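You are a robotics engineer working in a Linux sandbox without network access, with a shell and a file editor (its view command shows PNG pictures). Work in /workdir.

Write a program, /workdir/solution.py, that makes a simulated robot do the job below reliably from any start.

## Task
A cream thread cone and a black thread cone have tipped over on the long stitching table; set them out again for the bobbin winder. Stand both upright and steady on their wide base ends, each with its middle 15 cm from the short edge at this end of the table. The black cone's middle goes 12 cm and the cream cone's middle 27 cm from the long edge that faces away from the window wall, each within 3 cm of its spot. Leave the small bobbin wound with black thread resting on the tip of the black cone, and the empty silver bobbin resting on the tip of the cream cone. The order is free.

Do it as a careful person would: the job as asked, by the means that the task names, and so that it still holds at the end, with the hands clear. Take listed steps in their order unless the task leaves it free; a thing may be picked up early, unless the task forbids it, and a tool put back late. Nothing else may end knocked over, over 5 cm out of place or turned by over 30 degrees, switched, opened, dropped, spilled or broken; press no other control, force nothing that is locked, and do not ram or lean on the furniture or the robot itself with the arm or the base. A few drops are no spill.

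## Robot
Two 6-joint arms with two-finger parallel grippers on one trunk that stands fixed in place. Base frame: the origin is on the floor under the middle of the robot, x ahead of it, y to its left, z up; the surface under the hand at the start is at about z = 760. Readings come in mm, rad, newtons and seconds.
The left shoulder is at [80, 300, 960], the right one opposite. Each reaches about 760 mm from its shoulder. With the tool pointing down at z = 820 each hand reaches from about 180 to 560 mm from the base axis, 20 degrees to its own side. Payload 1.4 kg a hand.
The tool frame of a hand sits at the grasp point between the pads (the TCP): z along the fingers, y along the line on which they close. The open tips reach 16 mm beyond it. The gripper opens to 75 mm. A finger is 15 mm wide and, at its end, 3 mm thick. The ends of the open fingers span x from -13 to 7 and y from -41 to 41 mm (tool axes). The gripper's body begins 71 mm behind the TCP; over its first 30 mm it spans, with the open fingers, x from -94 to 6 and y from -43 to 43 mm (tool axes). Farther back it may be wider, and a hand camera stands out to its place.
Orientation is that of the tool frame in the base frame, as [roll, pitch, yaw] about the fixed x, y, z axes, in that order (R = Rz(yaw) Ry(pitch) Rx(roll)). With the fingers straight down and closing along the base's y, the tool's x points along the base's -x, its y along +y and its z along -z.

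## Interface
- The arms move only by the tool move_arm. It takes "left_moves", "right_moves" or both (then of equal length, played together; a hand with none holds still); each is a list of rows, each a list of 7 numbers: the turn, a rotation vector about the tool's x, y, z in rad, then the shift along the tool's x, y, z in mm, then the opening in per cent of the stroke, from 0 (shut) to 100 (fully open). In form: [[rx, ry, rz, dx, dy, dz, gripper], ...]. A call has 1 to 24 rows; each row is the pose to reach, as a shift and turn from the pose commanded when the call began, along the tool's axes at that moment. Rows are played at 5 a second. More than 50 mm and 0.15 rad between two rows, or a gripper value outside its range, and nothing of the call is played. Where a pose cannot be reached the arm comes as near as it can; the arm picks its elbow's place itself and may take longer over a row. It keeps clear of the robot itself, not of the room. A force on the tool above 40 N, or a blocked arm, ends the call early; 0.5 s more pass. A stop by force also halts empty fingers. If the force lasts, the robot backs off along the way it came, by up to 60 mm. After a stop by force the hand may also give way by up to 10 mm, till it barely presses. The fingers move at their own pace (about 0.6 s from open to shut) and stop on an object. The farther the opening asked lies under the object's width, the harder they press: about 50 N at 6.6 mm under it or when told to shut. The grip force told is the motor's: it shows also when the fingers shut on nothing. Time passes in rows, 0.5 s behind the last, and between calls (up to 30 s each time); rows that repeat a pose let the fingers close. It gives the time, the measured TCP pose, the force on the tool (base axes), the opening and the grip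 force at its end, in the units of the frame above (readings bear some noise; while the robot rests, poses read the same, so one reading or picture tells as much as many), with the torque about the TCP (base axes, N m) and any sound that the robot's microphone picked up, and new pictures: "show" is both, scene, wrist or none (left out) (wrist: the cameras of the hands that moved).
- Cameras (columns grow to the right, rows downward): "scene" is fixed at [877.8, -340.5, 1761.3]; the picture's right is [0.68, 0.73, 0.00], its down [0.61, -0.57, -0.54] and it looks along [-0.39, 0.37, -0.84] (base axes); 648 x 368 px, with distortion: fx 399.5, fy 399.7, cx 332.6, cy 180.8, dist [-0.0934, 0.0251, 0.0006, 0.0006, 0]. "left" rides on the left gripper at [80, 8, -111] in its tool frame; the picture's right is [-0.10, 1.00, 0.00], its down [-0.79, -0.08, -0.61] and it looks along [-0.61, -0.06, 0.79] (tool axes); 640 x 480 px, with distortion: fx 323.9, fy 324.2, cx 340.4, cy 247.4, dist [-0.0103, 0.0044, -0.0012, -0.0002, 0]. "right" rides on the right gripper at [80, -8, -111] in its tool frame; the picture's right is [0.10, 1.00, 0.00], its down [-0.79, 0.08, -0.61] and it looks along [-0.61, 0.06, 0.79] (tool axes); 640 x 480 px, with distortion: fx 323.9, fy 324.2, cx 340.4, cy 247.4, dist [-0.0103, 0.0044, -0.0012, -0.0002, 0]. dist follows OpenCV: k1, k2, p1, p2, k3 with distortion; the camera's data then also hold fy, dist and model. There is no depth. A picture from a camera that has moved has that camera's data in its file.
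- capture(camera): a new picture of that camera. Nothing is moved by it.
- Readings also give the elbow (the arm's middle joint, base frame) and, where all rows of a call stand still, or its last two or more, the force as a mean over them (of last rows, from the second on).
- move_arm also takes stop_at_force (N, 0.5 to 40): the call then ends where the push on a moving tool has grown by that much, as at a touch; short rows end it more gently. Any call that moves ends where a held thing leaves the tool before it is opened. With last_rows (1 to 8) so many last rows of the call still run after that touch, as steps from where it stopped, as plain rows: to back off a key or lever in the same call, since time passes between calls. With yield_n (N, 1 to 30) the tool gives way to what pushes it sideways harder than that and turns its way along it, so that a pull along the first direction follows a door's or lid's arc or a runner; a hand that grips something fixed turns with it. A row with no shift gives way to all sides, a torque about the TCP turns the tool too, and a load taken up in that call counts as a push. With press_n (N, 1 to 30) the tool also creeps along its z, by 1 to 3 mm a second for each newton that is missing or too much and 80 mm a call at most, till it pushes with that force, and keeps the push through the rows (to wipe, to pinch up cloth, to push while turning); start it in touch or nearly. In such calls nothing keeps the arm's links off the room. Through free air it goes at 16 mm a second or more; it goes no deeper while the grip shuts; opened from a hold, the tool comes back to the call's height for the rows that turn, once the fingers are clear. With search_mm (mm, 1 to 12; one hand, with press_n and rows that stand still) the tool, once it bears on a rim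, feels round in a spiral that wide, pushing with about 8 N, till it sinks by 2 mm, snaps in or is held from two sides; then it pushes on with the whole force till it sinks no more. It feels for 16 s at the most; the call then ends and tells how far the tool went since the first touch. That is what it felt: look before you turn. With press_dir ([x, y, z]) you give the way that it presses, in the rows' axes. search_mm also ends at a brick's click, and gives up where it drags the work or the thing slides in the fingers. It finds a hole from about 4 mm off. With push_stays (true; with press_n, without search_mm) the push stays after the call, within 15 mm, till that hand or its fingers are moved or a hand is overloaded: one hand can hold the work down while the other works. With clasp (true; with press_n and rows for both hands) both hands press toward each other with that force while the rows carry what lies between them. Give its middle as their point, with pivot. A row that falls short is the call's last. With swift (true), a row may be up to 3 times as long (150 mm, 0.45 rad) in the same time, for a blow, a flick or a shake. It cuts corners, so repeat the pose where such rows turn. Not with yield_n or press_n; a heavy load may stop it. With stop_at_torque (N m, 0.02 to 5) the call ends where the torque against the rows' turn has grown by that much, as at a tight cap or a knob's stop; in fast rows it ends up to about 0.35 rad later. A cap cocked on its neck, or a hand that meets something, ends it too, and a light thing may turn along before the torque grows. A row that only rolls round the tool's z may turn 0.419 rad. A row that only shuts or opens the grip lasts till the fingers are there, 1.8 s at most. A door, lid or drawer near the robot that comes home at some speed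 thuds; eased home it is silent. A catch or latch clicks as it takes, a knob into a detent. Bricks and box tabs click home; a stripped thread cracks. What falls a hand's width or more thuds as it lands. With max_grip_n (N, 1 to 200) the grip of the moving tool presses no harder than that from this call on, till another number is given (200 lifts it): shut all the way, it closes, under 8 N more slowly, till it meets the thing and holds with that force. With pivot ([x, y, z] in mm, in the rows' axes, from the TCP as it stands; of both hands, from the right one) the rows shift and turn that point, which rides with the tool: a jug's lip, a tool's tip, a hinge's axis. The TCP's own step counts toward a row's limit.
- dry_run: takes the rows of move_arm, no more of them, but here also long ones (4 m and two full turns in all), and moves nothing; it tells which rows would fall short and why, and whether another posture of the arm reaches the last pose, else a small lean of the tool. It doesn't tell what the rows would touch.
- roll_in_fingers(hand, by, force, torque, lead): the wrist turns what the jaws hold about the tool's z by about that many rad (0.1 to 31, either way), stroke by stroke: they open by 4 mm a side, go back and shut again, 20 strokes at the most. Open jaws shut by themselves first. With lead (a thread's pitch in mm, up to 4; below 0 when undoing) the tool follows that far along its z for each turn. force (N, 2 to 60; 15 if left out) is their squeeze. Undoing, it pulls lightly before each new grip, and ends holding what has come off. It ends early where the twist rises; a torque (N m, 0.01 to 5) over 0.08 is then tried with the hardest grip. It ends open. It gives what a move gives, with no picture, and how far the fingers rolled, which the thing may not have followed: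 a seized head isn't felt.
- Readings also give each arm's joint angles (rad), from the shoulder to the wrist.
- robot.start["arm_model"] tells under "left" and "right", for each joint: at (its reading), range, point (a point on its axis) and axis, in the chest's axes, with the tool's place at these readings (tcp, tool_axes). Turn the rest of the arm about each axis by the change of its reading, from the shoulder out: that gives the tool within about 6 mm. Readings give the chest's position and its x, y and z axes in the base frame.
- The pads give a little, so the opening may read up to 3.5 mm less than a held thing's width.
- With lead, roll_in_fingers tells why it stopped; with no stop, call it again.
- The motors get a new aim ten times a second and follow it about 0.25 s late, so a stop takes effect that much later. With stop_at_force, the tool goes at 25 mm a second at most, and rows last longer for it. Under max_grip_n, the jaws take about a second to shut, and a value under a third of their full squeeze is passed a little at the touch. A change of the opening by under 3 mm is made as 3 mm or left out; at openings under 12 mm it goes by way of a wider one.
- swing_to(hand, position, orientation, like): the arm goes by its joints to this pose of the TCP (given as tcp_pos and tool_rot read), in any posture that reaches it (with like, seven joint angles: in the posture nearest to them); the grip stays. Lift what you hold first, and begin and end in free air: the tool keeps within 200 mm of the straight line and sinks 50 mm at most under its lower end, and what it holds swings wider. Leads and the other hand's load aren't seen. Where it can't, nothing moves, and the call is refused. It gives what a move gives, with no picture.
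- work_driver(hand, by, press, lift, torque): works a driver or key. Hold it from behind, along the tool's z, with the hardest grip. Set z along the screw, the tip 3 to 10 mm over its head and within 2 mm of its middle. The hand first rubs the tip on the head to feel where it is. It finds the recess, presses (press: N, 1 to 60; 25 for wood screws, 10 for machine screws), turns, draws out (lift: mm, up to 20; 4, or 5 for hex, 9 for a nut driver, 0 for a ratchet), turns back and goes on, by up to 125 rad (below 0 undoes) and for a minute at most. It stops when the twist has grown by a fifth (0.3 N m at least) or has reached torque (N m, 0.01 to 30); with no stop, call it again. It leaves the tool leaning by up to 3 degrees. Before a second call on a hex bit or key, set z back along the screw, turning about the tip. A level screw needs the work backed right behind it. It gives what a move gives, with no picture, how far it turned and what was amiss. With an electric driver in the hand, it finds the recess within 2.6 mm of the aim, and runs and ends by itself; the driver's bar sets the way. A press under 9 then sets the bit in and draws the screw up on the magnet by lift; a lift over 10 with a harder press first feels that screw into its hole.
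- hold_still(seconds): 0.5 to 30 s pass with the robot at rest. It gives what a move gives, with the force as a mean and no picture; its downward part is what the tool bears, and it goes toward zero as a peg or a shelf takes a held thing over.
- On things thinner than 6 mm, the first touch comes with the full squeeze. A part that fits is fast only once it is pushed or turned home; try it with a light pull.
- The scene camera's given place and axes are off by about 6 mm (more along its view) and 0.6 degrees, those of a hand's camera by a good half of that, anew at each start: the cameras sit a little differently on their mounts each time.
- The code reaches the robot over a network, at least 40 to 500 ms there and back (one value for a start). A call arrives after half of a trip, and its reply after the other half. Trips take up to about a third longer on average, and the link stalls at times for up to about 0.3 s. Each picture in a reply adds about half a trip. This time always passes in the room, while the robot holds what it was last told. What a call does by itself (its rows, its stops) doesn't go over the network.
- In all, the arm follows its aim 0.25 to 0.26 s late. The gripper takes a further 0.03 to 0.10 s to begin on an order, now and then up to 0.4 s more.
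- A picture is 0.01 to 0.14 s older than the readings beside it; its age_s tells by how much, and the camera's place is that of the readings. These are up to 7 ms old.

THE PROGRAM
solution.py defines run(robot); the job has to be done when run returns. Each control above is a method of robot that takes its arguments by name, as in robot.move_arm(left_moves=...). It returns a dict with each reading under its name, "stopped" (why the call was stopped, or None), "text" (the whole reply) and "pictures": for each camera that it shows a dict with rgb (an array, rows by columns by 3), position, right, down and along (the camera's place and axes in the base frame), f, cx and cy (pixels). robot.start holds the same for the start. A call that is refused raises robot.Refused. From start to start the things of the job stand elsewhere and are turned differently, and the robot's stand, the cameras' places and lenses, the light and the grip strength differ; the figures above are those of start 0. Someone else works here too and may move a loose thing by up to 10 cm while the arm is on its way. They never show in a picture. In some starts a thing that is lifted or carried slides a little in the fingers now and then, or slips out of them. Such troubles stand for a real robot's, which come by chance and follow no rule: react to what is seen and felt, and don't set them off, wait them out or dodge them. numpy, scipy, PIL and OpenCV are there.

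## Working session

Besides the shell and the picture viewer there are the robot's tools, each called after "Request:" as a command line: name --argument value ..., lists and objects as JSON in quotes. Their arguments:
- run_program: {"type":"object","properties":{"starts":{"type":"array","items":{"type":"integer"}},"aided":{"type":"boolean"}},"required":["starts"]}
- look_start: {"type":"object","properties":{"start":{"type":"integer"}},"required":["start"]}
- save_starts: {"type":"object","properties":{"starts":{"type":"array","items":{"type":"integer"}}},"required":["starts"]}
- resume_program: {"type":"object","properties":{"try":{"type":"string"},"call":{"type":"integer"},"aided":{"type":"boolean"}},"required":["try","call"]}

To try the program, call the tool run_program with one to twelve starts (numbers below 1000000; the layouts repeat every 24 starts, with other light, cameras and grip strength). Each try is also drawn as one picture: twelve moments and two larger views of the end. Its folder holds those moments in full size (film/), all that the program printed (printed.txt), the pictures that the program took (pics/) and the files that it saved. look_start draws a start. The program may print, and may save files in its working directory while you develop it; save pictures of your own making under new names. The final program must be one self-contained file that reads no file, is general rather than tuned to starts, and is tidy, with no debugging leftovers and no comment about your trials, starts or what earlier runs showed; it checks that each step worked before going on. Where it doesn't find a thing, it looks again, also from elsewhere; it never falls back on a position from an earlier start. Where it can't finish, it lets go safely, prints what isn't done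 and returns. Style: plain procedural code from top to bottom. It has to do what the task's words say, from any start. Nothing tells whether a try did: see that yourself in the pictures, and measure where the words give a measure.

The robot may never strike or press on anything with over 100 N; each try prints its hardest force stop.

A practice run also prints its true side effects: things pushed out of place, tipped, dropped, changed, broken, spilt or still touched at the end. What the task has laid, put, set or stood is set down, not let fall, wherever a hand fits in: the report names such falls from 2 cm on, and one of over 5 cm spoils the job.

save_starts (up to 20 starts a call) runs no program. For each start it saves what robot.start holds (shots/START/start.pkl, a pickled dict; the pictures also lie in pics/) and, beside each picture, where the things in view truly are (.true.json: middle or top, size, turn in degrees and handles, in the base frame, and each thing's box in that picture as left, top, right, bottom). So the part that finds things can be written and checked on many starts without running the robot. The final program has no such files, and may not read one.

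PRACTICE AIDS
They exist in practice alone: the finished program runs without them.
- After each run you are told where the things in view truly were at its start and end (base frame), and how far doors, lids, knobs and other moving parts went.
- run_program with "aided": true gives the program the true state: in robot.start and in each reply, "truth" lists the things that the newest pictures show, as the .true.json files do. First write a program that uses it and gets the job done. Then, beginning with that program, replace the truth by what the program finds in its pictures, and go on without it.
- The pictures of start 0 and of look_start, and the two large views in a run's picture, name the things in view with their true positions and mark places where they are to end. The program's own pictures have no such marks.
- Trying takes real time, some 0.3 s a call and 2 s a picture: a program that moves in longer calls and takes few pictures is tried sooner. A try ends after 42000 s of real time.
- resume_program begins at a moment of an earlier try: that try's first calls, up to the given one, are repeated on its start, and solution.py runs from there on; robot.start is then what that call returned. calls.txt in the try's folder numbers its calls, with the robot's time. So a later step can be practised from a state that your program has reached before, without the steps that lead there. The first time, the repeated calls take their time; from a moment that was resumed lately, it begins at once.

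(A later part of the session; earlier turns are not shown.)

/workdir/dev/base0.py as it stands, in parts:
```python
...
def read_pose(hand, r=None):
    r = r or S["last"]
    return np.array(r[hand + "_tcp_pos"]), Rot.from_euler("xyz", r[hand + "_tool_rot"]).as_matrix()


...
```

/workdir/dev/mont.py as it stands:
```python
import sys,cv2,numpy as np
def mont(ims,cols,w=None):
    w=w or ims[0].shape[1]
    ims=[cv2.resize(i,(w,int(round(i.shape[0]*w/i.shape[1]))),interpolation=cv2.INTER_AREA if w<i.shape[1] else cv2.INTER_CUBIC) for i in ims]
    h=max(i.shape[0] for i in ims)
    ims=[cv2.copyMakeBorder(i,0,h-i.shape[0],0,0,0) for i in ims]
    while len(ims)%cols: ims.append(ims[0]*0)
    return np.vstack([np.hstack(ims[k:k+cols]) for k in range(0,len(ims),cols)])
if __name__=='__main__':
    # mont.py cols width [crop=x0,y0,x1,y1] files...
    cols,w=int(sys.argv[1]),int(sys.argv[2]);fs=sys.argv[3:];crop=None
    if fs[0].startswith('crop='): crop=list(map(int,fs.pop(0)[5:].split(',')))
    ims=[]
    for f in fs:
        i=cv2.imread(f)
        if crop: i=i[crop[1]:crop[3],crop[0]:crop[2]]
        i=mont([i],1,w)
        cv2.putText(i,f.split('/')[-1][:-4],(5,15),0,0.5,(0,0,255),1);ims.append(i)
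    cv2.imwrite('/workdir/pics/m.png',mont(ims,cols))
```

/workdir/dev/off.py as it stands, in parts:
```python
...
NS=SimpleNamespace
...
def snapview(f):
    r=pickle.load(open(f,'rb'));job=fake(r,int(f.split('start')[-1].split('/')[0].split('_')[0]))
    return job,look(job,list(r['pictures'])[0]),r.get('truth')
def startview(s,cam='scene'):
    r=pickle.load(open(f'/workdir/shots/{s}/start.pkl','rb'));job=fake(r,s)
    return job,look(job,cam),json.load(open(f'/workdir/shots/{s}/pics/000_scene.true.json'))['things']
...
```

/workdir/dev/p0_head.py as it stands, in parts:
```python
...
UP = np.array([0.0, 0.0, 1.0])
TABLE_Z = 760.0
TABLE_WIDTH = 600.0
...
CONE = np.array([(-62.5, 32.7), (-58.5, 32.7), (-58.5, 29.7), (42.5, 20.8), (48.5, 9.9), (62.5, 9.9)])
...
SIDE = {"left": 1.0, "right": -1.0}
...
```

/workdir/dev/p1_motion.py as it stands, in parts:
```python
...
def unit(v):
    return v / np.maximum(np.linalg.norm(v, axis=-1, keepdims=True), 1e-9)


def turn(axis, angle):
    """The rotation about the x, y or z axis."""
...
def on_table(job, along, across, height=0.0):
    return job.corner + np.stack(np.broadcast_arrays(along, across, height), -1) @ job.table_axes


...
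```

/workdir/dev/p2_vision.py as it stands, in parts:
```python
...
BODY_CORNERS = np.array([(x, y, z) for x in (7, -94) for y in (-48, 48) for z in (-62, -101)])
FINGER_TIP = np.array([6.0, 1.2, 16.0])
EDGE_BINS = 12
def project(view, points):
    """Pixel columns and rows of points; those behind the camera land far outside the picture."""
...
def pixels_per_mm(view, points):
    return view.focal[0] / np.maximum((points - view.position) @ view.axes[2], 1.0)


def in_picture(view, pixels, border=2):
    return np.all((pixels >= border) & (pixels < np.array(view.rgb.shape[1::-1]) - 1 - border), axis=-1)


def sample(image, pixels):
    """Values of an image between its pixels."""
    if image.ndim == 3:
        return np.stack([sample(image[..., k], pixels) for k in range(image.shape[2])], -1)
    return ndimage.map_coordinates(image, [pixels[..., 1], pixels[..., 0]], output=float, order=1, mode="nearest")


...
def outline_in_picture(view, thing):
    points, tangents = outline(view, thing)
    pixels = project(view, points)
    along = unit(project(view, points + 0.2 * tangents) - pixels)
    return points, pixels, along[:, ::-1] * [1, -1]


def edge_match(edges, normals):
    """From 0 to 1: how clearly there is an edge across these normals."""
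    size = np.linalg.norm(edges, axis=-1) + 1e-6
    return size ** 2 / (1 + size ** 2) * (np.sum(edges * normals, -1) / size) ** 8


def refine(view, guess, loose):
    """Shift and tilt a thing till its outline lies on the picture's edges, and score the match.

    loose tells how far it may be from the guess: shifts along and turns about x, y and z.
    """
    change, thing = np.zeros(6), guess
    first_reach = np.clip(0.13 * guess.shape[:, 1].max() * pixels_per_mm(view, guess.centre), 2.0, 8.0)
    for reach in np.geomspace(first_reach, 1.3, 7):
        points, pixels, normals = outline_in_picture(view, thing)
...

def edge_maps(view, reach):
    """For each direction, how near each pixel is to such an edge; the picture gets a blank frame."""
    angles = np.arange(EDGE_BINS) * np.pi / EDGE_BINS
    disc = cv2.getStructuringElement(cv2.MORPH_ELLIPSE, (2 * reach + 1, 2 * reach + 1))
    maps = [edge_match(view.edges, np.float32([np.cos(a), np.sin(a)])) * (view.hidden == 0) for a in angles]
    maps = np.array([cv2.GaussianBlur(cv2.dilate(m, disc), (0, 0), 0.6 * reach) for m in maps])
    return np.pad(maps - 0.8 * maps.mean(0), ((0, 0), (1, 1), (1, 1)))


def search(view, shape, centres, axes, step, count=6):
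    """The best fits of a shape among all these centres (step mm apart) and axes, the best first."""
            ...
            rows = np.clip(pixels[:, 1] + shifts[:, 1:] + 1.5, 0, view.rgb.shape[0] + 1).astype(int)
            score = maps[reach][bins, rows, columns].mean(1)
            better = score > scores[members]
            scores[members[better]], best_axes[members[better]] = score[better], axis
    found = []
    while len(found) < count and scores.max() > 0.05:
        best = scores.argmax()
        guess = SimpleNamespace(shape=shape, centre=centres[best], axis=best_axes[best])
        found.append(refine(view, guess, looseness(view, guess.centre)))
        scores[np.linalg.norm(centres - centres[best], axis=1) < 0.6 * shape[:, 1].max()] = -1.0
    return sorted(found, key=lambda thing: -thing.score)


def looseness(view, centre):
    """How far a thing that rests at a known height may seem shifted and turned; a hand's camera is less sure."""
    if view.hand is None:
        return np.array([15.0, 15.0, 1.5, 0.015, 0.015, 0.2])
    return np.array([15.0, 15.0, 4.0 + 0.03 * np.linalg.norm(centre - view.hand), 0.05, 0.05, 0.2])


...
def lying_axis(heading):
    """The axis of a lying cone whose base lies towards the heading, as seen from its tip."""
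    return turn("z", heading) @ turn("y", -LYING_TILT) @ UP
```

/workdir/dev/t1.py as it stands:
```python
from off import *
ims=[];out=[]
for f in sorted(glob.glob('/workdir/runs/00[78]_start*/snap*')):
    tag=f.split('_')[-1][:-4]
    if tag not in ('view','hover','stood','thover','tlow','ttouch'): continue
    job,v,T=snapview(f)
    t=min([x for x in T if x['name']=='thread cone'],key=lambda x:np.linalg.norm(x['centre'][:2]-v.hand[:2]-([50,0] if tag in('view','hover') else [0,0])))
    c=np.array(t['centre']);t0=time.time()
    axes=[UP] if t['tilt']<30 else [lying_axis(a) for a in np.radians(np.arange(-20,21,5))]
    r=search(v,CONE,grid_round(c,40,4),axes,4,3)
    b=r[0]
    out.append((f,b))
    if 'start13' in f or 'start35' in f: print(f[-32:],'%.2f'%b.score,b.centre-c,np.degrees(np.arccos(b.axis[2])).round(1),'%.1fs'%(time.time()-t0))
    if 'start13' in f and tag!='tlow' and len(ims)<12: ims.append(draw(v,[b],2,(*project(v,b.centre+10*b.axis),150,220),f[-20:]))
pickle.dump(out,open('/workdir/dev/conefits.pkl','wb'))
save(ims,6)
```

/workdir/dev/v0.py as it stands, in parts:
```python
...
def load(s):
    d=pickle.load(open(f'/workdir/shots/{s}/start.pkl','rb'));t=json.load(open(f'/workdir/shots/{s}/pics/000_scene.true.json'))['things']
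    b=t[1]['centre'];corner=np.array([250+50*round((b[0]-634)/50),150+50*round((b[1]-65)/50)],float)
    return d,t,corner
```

View /workdir/pics/m.png

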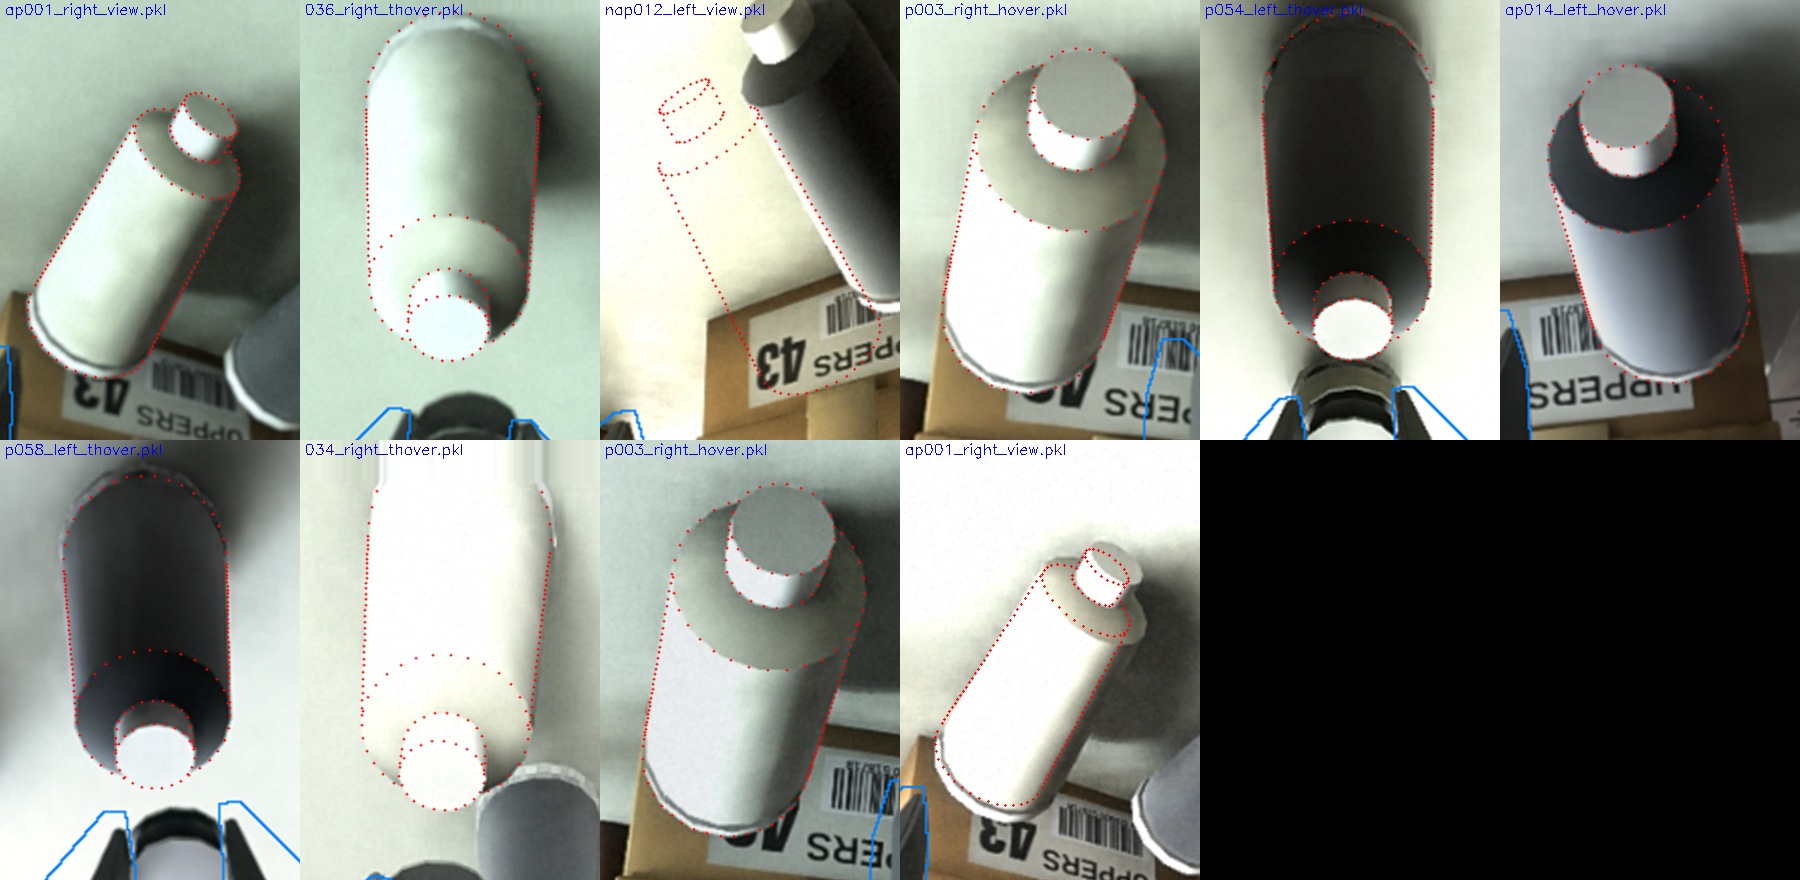

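```bash
cd /workdir/dev; python3 - <<'EOF'
s=open('p2_vision.py').read()
s=s.replace('''def edge_maps(view, reach):''','''def fit(view, guess, loose, restarts=14):
    """Refine from the guess, then again from jolted copies of the best fit, which escape a false hold."""
    best = refine(view, guess, guess, loose)
    size = guess.shape[:, 1].max()
    for jolt in np.random.default_rng(0).normal(size=(restarts, 7)):
        sight = unit(best.centre - view.position)
        centre = best.centre + 0.07 * size * jolt[:3] + sight * jolt[3] * min(loose[2], 12.0)
        axis = Rotation.from_rotvec(jolt[4:] * np.minimum(loose[3:], 0.05)).apply(unit(best.axis + 0.3 * guess.axis))
        again = refine(view, SimpleNamespace(shape=guess.shape, centre=centre, axis=axis), guess, loose)
        best = max(best, again, key=lambda thing: thing.merit)
    return best


def edge_maps(view, reach):''')
a=s.index('def refine(view'); b=s.index('def fit(view')
s=s[:a]+'''def refine(view, start, guess, loose):
    """Shift and tilt a thing till its outline lies on the picture's edges, and score the match.

    loose tells how far it may be from the guess: shifts along and turns about x, y and z.
    """
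    change = np.r_[start.centre - guess.centre, np.cross(guess.axis, start.axis)]
    thing = start
    first_reach = np.clip(0.13 * guess.shape[:, 1].max() * pixels_per_mm(view, guess.centre), 2.0, 8.0)
    for reach in np.geomspace(first_reach, 1.3, 7):
        points, pixels, normals = outline_in_picture(view, thing)
        shown = in_picture(view, pixels) & (sample(view.hidden, pixels) == 0)
        if shown.sum() < 12:
            return SimpleNamespace(shape=guess.shape, centre=guess.centre, axis=guess.axis, score=0.0, merit=-1.0)
        points, pixels, normals = points[shown], pixels[shown], normals[shown]
        offsets = np.arange(-np.ceil(2 * reach), np.ceil(2 * reach) + 1)
        edges = sample(view.edges, pixels[:, None] + offsets[:, None] * normals[:, None])
        across = np.abs(np.sum(edges * normals[:, None], -1))
        before, peak, after = across[:, :-2], across[:, 1:-1], across[:, 2:]
        places = offsets[1:-1] + 0.5 * (after - before) / np.maximum(2 * peak - before - after, 1e-6)
        match = edge_match(edges, normals[:, None])[:, 1:-1] * (peak >= before) * (peak > after)
        match *= np.exp(-0.5 * (places / reach) ** 2)
        best = np.arange(len(points)), match.argmax(1)
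        miss, weight = np.where(match[best] > 0, places[best], 0.0), match[best]
        moves = np.array([np.broadcast_to(e, points.shape) for e in np.eye(3)]
                         + [np.cross(e, points - thing.centre) for e in np.eye(3)])
        slopes = 1e3 * np.sum((project(view, points + 1e-3 * moves) - pixels) * normals, -1).T
        stiffness = 3.0 / np.square(loose)
        change = change + np.linalg.solve(slopes.T @ (weight[:, None] * slopes) + np.diag(stiffness),
                                          slopes.T @ (weight * miss) - stiffness * change)
        score = weight.sum() / max(shown.sum(), 0.75 * len(shown))
        thing = SimpleNamespace(shape=guess.shape, centre=guess.centre + change[:3],
                                axis=Rotation.from_rotvec(change[3:]).apply(guess.axis),
                                score=score, merit=score - 0.01 * np.sum(np.square(change / loose)))
    return thing


'''+s[b:]
s=s.replace("found.append(refine(view, guess, looseness(view, guess.centre)))","found.append(fit(view, guess, looseness(view, guess.centre)))")
s=s.replace("key=lambda thing: -thing.score)","key=lambda thing: -thing.merit)")
open('p2_vision.py','w').write(s)
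s=open('p0_head.py').read()
a=s.index('CONE = '); b=s.index('BOBBINS')
s=s[:a]+"CONE = np.array([(-62.5, 32.7), (-57.5, 32.2), (45.5, 22.0), (51.5, 10.8), (62.5, 10.8)])\n"+s[b:]
open('p0_head.py','w').write(s)
EOF
sed -i 's/grid_round(c,40,4),axes,4,3/grid_round(c,65,4),axes,4,2/; s/^    if .start13. in f or .*$//' t1.py; python3 t1.py
cat > t2.py <<'EOF'
from off import *
fits=pickle.load(open('/workdir/dev/conefits.pkl','rb'))
print(np.percentile([b.score for f,b in fits],[0,5,25,50,75]).round(2).tolist())
fits=[(snapview(f)[1],b,f) for f,b in fits if f.split('_')[-1][:-4] in ('view','hover','thover')]
def shape(p):
    return np.array([(-62.5,32.7),(p[0],p[1]),(p[2],p[3]),(p[4],p[5]),(62.5,p[7])])
p=np.array([-57.5,32.2,45.5,22,51.5,10.8,0,10.8])
loose=np.array([30,30,30,.08,.08,.2])
cur=[b for v,b,f in fits]
def ev(p,upd=False):
    s=[]
    for i,(v,b,f) in enumerate(fits):
        g=NS(shape=shape(p),centre=cur[i].centre,axis=cur[i].axis)
        r=fit(v,g,loose) if upd else refine(v,g,g,loose)
        if upd: cur[i]=r
        s.append(r.score)
    return np.mean(s)
for st in (1,.5,.5,.25):
    ev(p,True);best=ev(p)
    for i in (1,2,3,4,5,7):
        for d in (1,-1):
            while True:
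                q=p.copy();q[i]+=d*st*(1 if i%2==0 else .4);e=ev(q)
                if e>best: best,p=e,q
                else: break
    print(st,p.round(2).tolist(),round(best,3),flush=True)
print('z err',np.mean([c.centre[2]-(822.5 if c.axis[2]>.5 else 787) for c in cur]))
# fingertips in the start pictures
for h in SIDE:
  out=[]
  for s in range(40):
    job,v,T=startview(s,h);pl,ax=read_pose(job,h)
    g=cv2.GaussianBlur(v.rgb.mean(2),(0,0),.7);row=[]
    for sg in (-1,1):
        e=project(v,pl+ax@(FINGER_TIP*[1,sg,1]+[0,sg*37.5,0]));x,y=e.astype(int)
        w=g[y-30:y+30,x-30:x+30];m=w<(np.median(w[:10])+np.percentile(w[-10:],10))/2
        lab=ndimage.label(m)[0];k=np.bincount(lab[-1][lab[-1]>0]).argmax();r,c=np.nonzero(lab==k);top=r<=r.min()+3
        row+=[c[top].mean()+x-30-e[0],r.min()+y-30-e[1]]
    out.append(row)
  print(h,np.median(out,0),np.std(out,0),np.abs(out).max(0))
EOF
time python3 t2.py
```

```text
[0.45, 0.58, 0.65, 0.69, 0.72]
1 [-57.5, 32.2, 45.5, 22.4, 51.5, 10.8, 0.0, 10.8] 0.689
0.5 [-57.5, 32.6, 45.5, 22.6, 51.5, 11.0, 0.0, 10.8] 0.692
0.5 [-57.5, 32.6, 45.5, 22.6, 51.5, 11.0, 0.0, 10.8] 0.693
0.25 [-57.5, 32.6, 45.5, 22.6, 51.5, 11.0, 0.0, 10.8] 0.692
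z err -3.0374908607632496
left [-3.6 -1.4  1.6  0.8] [11.2 13.1  5.2  5.9] [30.4 31.  12.8 17.4]
right [-3.4 -0.1  1.9  0.6] [5.6 4.8 5.9 4.7] [15.  10.2 18.8 10.7]
real	1m13.639s
user	1m13.243s
sys	0m0.536s
```

```bash
cd /workdir/dev; sed -i 's/(45.5, 22.0), (51.5, 10.8)/(45.5, 22.2), (51.5, 10.8)/' p0_head.py; sed -i 's/FINGER_TIP = np.array(\[6.0, 1.2, 16.0\])/FINGER_TIP = np.array([6.0, 2.2, 16.0])/' p2_vision.py
cat > p3_find.py <<'EOF'

# ---------------------------------------------------------------- what the pictures show

def brightness_at(view, points):
    """Brightness at these points; NaN where the picture does not show them."""
    pixels = project(view, points)
    shown = in_picture(view, pixels) & (sample(view.hidden, pixels) == 0)
    return np.where(shown, sample(view.rgb.mean(2), pixels), np.nan)


def table_in(view):
    """The corner where the near short edge meets the long edge away from the window, and the table's axes."""
    def step_up(points, inward, span):
        inner, outer = (brightness_at(view, points + sign * span * inward) for sign in (1, -1))
        return np.nan_to_num((inner - outer) / (inner + outer + 60.0))

    origin = np.array([0.0, 450.0, TABLE_Z])
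    along, across = np.arange(80.0, 800.0, 4.0), np.arange(0.0, 1200.0, 4.0)
    grid = np.stack(np.broadcast_arrays(along[:, None], across, 0.0), -1)
    width = int(TABLE_WIDTH / 4.0)
    best = (0.0, None, None)
    for angle in np.radians(np.arange(-15.0, 15.1, 1.5)):
        axes = np.diag([1.0, -1.0, 1.0]) @ turn("z", angle)
        points = origin + grid @ axes
        end, side = (np.tanh(5 * step_up(points, axes[k], 8.0)) for k in (0, 1))
        end = np.cumsum(end, 1)
        side = np.cumsum(side[::-1], 0)[::-1]
        score = (end[:, width:] - end[:, :-width] + side[:, :-width] - side[:, width:])[:len(along) // 2]
        if score.max() > best[0]:
            best = (score.max(), points[np.unravel_index(score.argmax(), score.shape)], axes)
    score, corner, axes = best
    if score < 120.0:
        return None
    for reach in (14.0, 6.0):
        offsets, equations, misses = np.arange(-reach, reach + 0.1, 0.5), [], []
        for k, length in ((0, TABLE_WIDTH), (1, 380.0)):
            for run_along in np.arange(15.0, length - 10.0, 6.0):
                rise_in = step_up(corner + run_along * axes[1 - k] + offsets[:, None] * axes[k], axes[k], 2.5)
                if rise_in.max() > 0.1 and 0 < rise_in.argmax() < len(offsets) - 1:
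                    equations.append([1 - k, k, run_along * (2 * k - 1)])
                    misses.append(offsets[rise_in.argmax()])
        equations, misses = np.array(equations), np.array(misses)
        if len(misses) < 30 or equations[:, :2].sum(0).min() < 10:
            return None
        weights = np.ones(len(misses))
        for _ in range(6):
            shift = np.linalg.lstsq(equations * weights[:, None], misses * weights, rcond=None)[0]
            weights = 1 / np.hypot(1, (equations @ shift - misses) / 1.5)
        corner, axes = corner + shift[:2] @ axes[:2], axes @ turn("z", shift[2])
    return corner, axes


def colourfulness(colours):
    return (colours.max(-1) - colours.min(-1)) / (colours.max(-1) + 25.0)


def thread_colour(view, cone):
    """'black' or 'cream' by the look of the wound thread; None for any other colour."""
    towards = unit(np.cross(cone.axis, np.cross(view.position - cone.centre, cone.axis)))
    angles = np.linspace(-np.pi, np.pi, 24, endpoint=False)[:, None]
    outward = np.cos(angles) * towards + np.sin(angles) * np.cross(cone.axis, towards)
    points = []
    for (low, wide), (high, narrow), rings in ((CONE[1], CONE[2], 6), (CONE[2], CONE[3], 1)):
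        normals = unit((high - low) * outward + (wide - narrow) * cone.axis)
        for share in (np.arange(rings) + 0.4) / rings:
            ring = cone.centre + (low + share * (high - low)) * cone.axis + (wide + share * (narrow - wide)) * outward
            points += list(ring[np.sum(unit(view.position - ring) * normals, 1) > 0.25])
    pixels = project(view, np.reshape(points, (-1, 3)))
    colours = sample(view.rgb, pixels[in_picture(view, pixels) & (sample(view.hidden, pixels) == 0)])
    if len(colours) < 8:
        return None
    table = np.percentile(view.rgb.mean(2), 92)
    cone.dbg = np.array([*np.percentile(colours.mean(1), [15, 50, 85]) / table, np.median(colourfulness(colours))])
    if np.median(colourfulness(colours)) > 0.33:
        return None
    return "black" if np.percentile(colours.mean(1), 15) < 0.3 * table else "cream"


def table_grid(job, height, step):
    """Places on the part of the table that the arms can work on."""
    along, across = np.meshgrid(np.arange(8.0, 580.0, step), np.arange(8.0, TABLE_WIDTH - 8.0, step))
    return on_table(job, along.ravel(), across.ravel(), height)

EOF
cat > t3.py <<'EOF'
from off import *
ims=[];errs=[]
for s in range(int(sys.argv[1]),int(sys.argv[2])):
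    job,v,T=startview(s);t0=time.time()
    c,ax=table_in(v);e=c-job.corner;job.corner,job.table_axes=c,ax
    t1=time.time()
    r=search(v,CONE,table_grid(job,27,5),[lying_axis(a) for a in np.radians(np.arange(0,360,6))],5,6)+search(v,CONE,table_grid(job,62.5,5),[UP],5,4)
    r.sort(key=lambda t:-t.merit)
    txt='';fp=[]
    for n,t in zip(('cream','black'),T):
        m=[x for x in r if np.linalg.norm((x.centre-e-t['centre'])[:2])<15 and x.axis[0]<-.7]
        if m: x=m[0];txt+=f" | {x.score:.2f} {thread_colour(v,x)} {(x.dbg*100).astype(int)} {(x.centre-e-t['centre'])[:2].round().astype(int)}"
        else: txt+=' | MISS'
    fp=[x for x in r if min(np.linalg.norm((x.centre-e-t['centre'])[:2]) for t in T[:2])>15 and thread_colour(v,x)]
    print(s,e[:2].round().astype(int),round(np.degrees(ax[0,1]),1),txt,'FP',[f'{x.score:.2f}' for x in fp[:2]],'%.1f %.1f'%(t1-t0,time.time()-t1),flush=True)
EOF
export OMP_NUM_THREADS=1 OPENBLAS_NUM_THREADS=1; (python3 t3.py 0 20 > /tmp/a & python3 t3.py 20 40 > /tmp/b; wait); cat /tmp/a /tmp/b
```

```text
0 [-9 -4] 0.0  | 0.41 cream [ 60  99 100   3] [ 4 -2] | 0.58 black [19 32 61 15] [2 2] FP ['0.47', '0.42'] 2.7 2.9
1 [  2 -18] -0.0  | 0.41 cream [ 63  98 102   3] [-1  3] | 0.52 black [17 28 48 13] [-5  4] FP ['0.53', '0.52'] 2.6 3.2
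2 [10 10] 0.5  | MISS | 0.50 black [ 9 14 67 13] [-6  6] FP [] 2.7 4.0
3 [-14 -10] 0.4  | 0.47 black [ 25  94 107   8] [10  2] | 0.62 black [10 26 58  5] [5 3] FP ['0.39', '0.34'] 2.8 3.3
4 [-21   0] -0.2  | 0.43 black [26 31 99  7] [5 3] | 0.60 black [ 5 11 53  6] [3 2] FP ['0.42', '0.36'] 2.7 3.4
5 [-1  2] 0.2  | MISS | 0.65 black [ 9 28 73  7] [2 2] FP ['0.45', '0.45'] 2.7 3.0
6 [-8  5] 0.0  | 0.55 black [ 24  66 101  10] [2 1] | 0.60 black [ 6 20 56  4] [-1  1] FP ['0.42', '0.40'] 2.6 3.4
7 [0 6] -0.8  | 0.61 black [ 29  68 100  16] [-2 -3] | 0.67 black [ 6 20 59  4] [-1 -3] FP ['0.35'] 2.7 3.2
8 [ 0 -2] 0.2  | MISS | 0.59 black [ 6  9 54 11] [-2  4] FP [] 2.8 3.7
9 [  4 -25] 0.8  | 0.51 cream [ 80 104 105   3] [-5 10] | 0.53 black [21 28 31 13] [-7  7] FP ['0.43', '0.42'] 2.7 3.3
10 [-6  0] -0.4  | 0.44 cream [ 30  98 100   3] [ 4 -3] | 0.59 black [12 29 64  5] [ 1 -1] FP ['0.40', '0.31'] 2.6 3.2
11 [  2 -18] -0.3  | 0.64 black [ 20  83 101  10] [-6  4] | 0.66 black [ 6 22 58  6] [-7  2] FP ['0.42', '0.40'] 2.6 3.2
12 [-7 -4] -0.1  | 0.54 cream [ 61 101 105   7] [-2  3] | 0.60 black [20 25 41 16] [-4  3] FP ['0.40', '0.36'] 2.7 3.2
13 [ 3 -1] -0.1  | 0.48 cream [ 34 101 105   5] [1 1] | 0.62 black [15 29 57  6] [0 0] FP ['0.39', '0.38'] 2.7 3.1
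14 [-7 10] -0.2  | 0.42 black [26 35 99 20] [1 1] | 0.57 black [ 6 11 52 10] [ 1 -1] FP ['0.40', '0.40'] 2.7 3.1
15 [-7 -5] -0.0  | 0.58 cream [ 86  99 100   0] [-2  2] | 0.56 black [28 30 41  9] [-6  4] FP ['0.45', '0.41'] 2.7 3.8
16 [5 2] -0.3  | 0.38 black [26 31 99  9] [-5  2] | 0.52 black [ 6 12 57  6] [-7  1] FP ['0.36', '0.35'] 2.7 3.5
17 [  3 -14] 0.1  | 0.56 black [ 23  98 100   3] [-3  6] | 0.73 black [ 9 28 57  8] [-4  5] FP ['0.39', '0.39'] 2.7 3.0
18 [-12  10] -0.8  | 0.43 black [28 36 95 16] [4 0] | 0.54 black [ 7 10 34  8] [4 2] FP ['0.45', '0.39'] 2.7 3.2
19 [9 5] -0.4  | MISS | 0.57 black [ 5  9 49  6] [-5  0] FP ['0.38', '0.38'] 2.8 3.0
20 [-12 -17] -0.3  | MISS | 0.60 black [ 7 11 63  7] [4 2] FP ['0.46', '0.42'] 2.7 3.3
21 [-11   7] 0.1  | 0.45 cream [ 60 103 106   2] [ 6 -4] | 0.57 black [20 30 52 11] [3 0] FP ['0.44', '0.37'] 2.7 3.2
22 [-5  1] -0.1  | 0.59 black [ 23  59 107   7] [1 1] | 0.57 black [ 5 19 57  6] [0 0] FP ['0.39', '0.37'] 2.7 3.5
23 [ -3 -15] -0.4  | 0.45 black [ 22  30 101  14] [0 2] | 0.53 black [ 5 10 54  5] [0 2] FP ['0.33'] 2.8 3.8
24 [-4  8] -0.3  | MISS | 0.47 black [10 23 76  8] [ 2 -1] FP ['0.36', '0.35'] 2.7 4.0
25 [ -1 -21] 0.5  | MISS | 0.55 black [ 5  9 52 15] [1 6] FP ['0.46', '0.45'] 2.7 3.1
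26 [ -7 -33] -0.2  | MISS | MISS FP ['0.50', '0.50'] 2.7 2.9
27 [-1 -3] 0.1  | MISS | 0.58 black [ 5 11 45 11] [-2  4] FP ['0.50', '0.49'] 2.7 3.0
28 [23 -2] -0.1  | MISS | 0.53 black [ 5 14 53 11] [-9  1] FP ['0.41', '0.41'] 2.7 3.0
29 [ 13 -17] 0.3  | 0.55 cream [ 81 103 105   2] [-2  5] | 0.57 black [28 32 48  6] [-4  6] FP ['0.48', '0.42'] 2.6 3.1
30 [ 22 -14] 0.2  | MISS | 0.54 black [ 8 13 66  7] [-9  5] FP ['0.34'] 2.6 3.6
31 [-4  3] 0.1  | MISS | 0.52 black [ 6 21 68 11] [-1  4] FP ['0.62', '0.45'] 2.7 3.7
32 [ 15 -23] 0.4  | 0.54 cream [ 73 101 101   0] [-4  5] | 0.64 black [29 36 56 18] [-7  7] FP ['0.36', '0.35'] 2.7 3.1
33 [-12  -2] -0.7  | MISS | 0.53 black [ 8 10 49  7] [-2 -1] FP ['0.44', '0.41'] 2.8 3.2
34 [-9 -7] -0.0  | 0.48 black [ 28  60 100  10] [3 1] | 0.62 black [ 7 22 69  5] [1 0] FP ['0.41', '0.37'] 2.7 3.3
35 [ 18 -16] -0.4  | MISS | 0.49 black [ 8 19 71  8] [-5  2] FP [] 2.8 4.0
36 [17 -6] 0.0  | MISS | 0.49 black [ 8 14 54  5] [-9  4] FP ['0.37', '0.31'] 2.9 3.3
37 [ 13 -14] 0.4  | 0.43 cream [ 65  97 101   2] [-2  3] | 0.51 black [22 33 53 12] [-6  6] FP ['0.49', '0.46'] 2.8 3.2
38 [  8 -11] -0.2  | 0.62 black [ 23  79 102   6] [1 3] | 0.66 black [ 6 23 57 13] [1 2] FP ['0.49', '0.39'] 2.8 3.4Traceback (most recent call last):
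  File "/workdir/dev/t3.py", line 5, in <module>
    c,ax=table_in(v);e=c-job.corner;job.corner,job.table_axes=c,ax
    ^^^^
TypeError: cannot unpack non-iterable NoneType object
```

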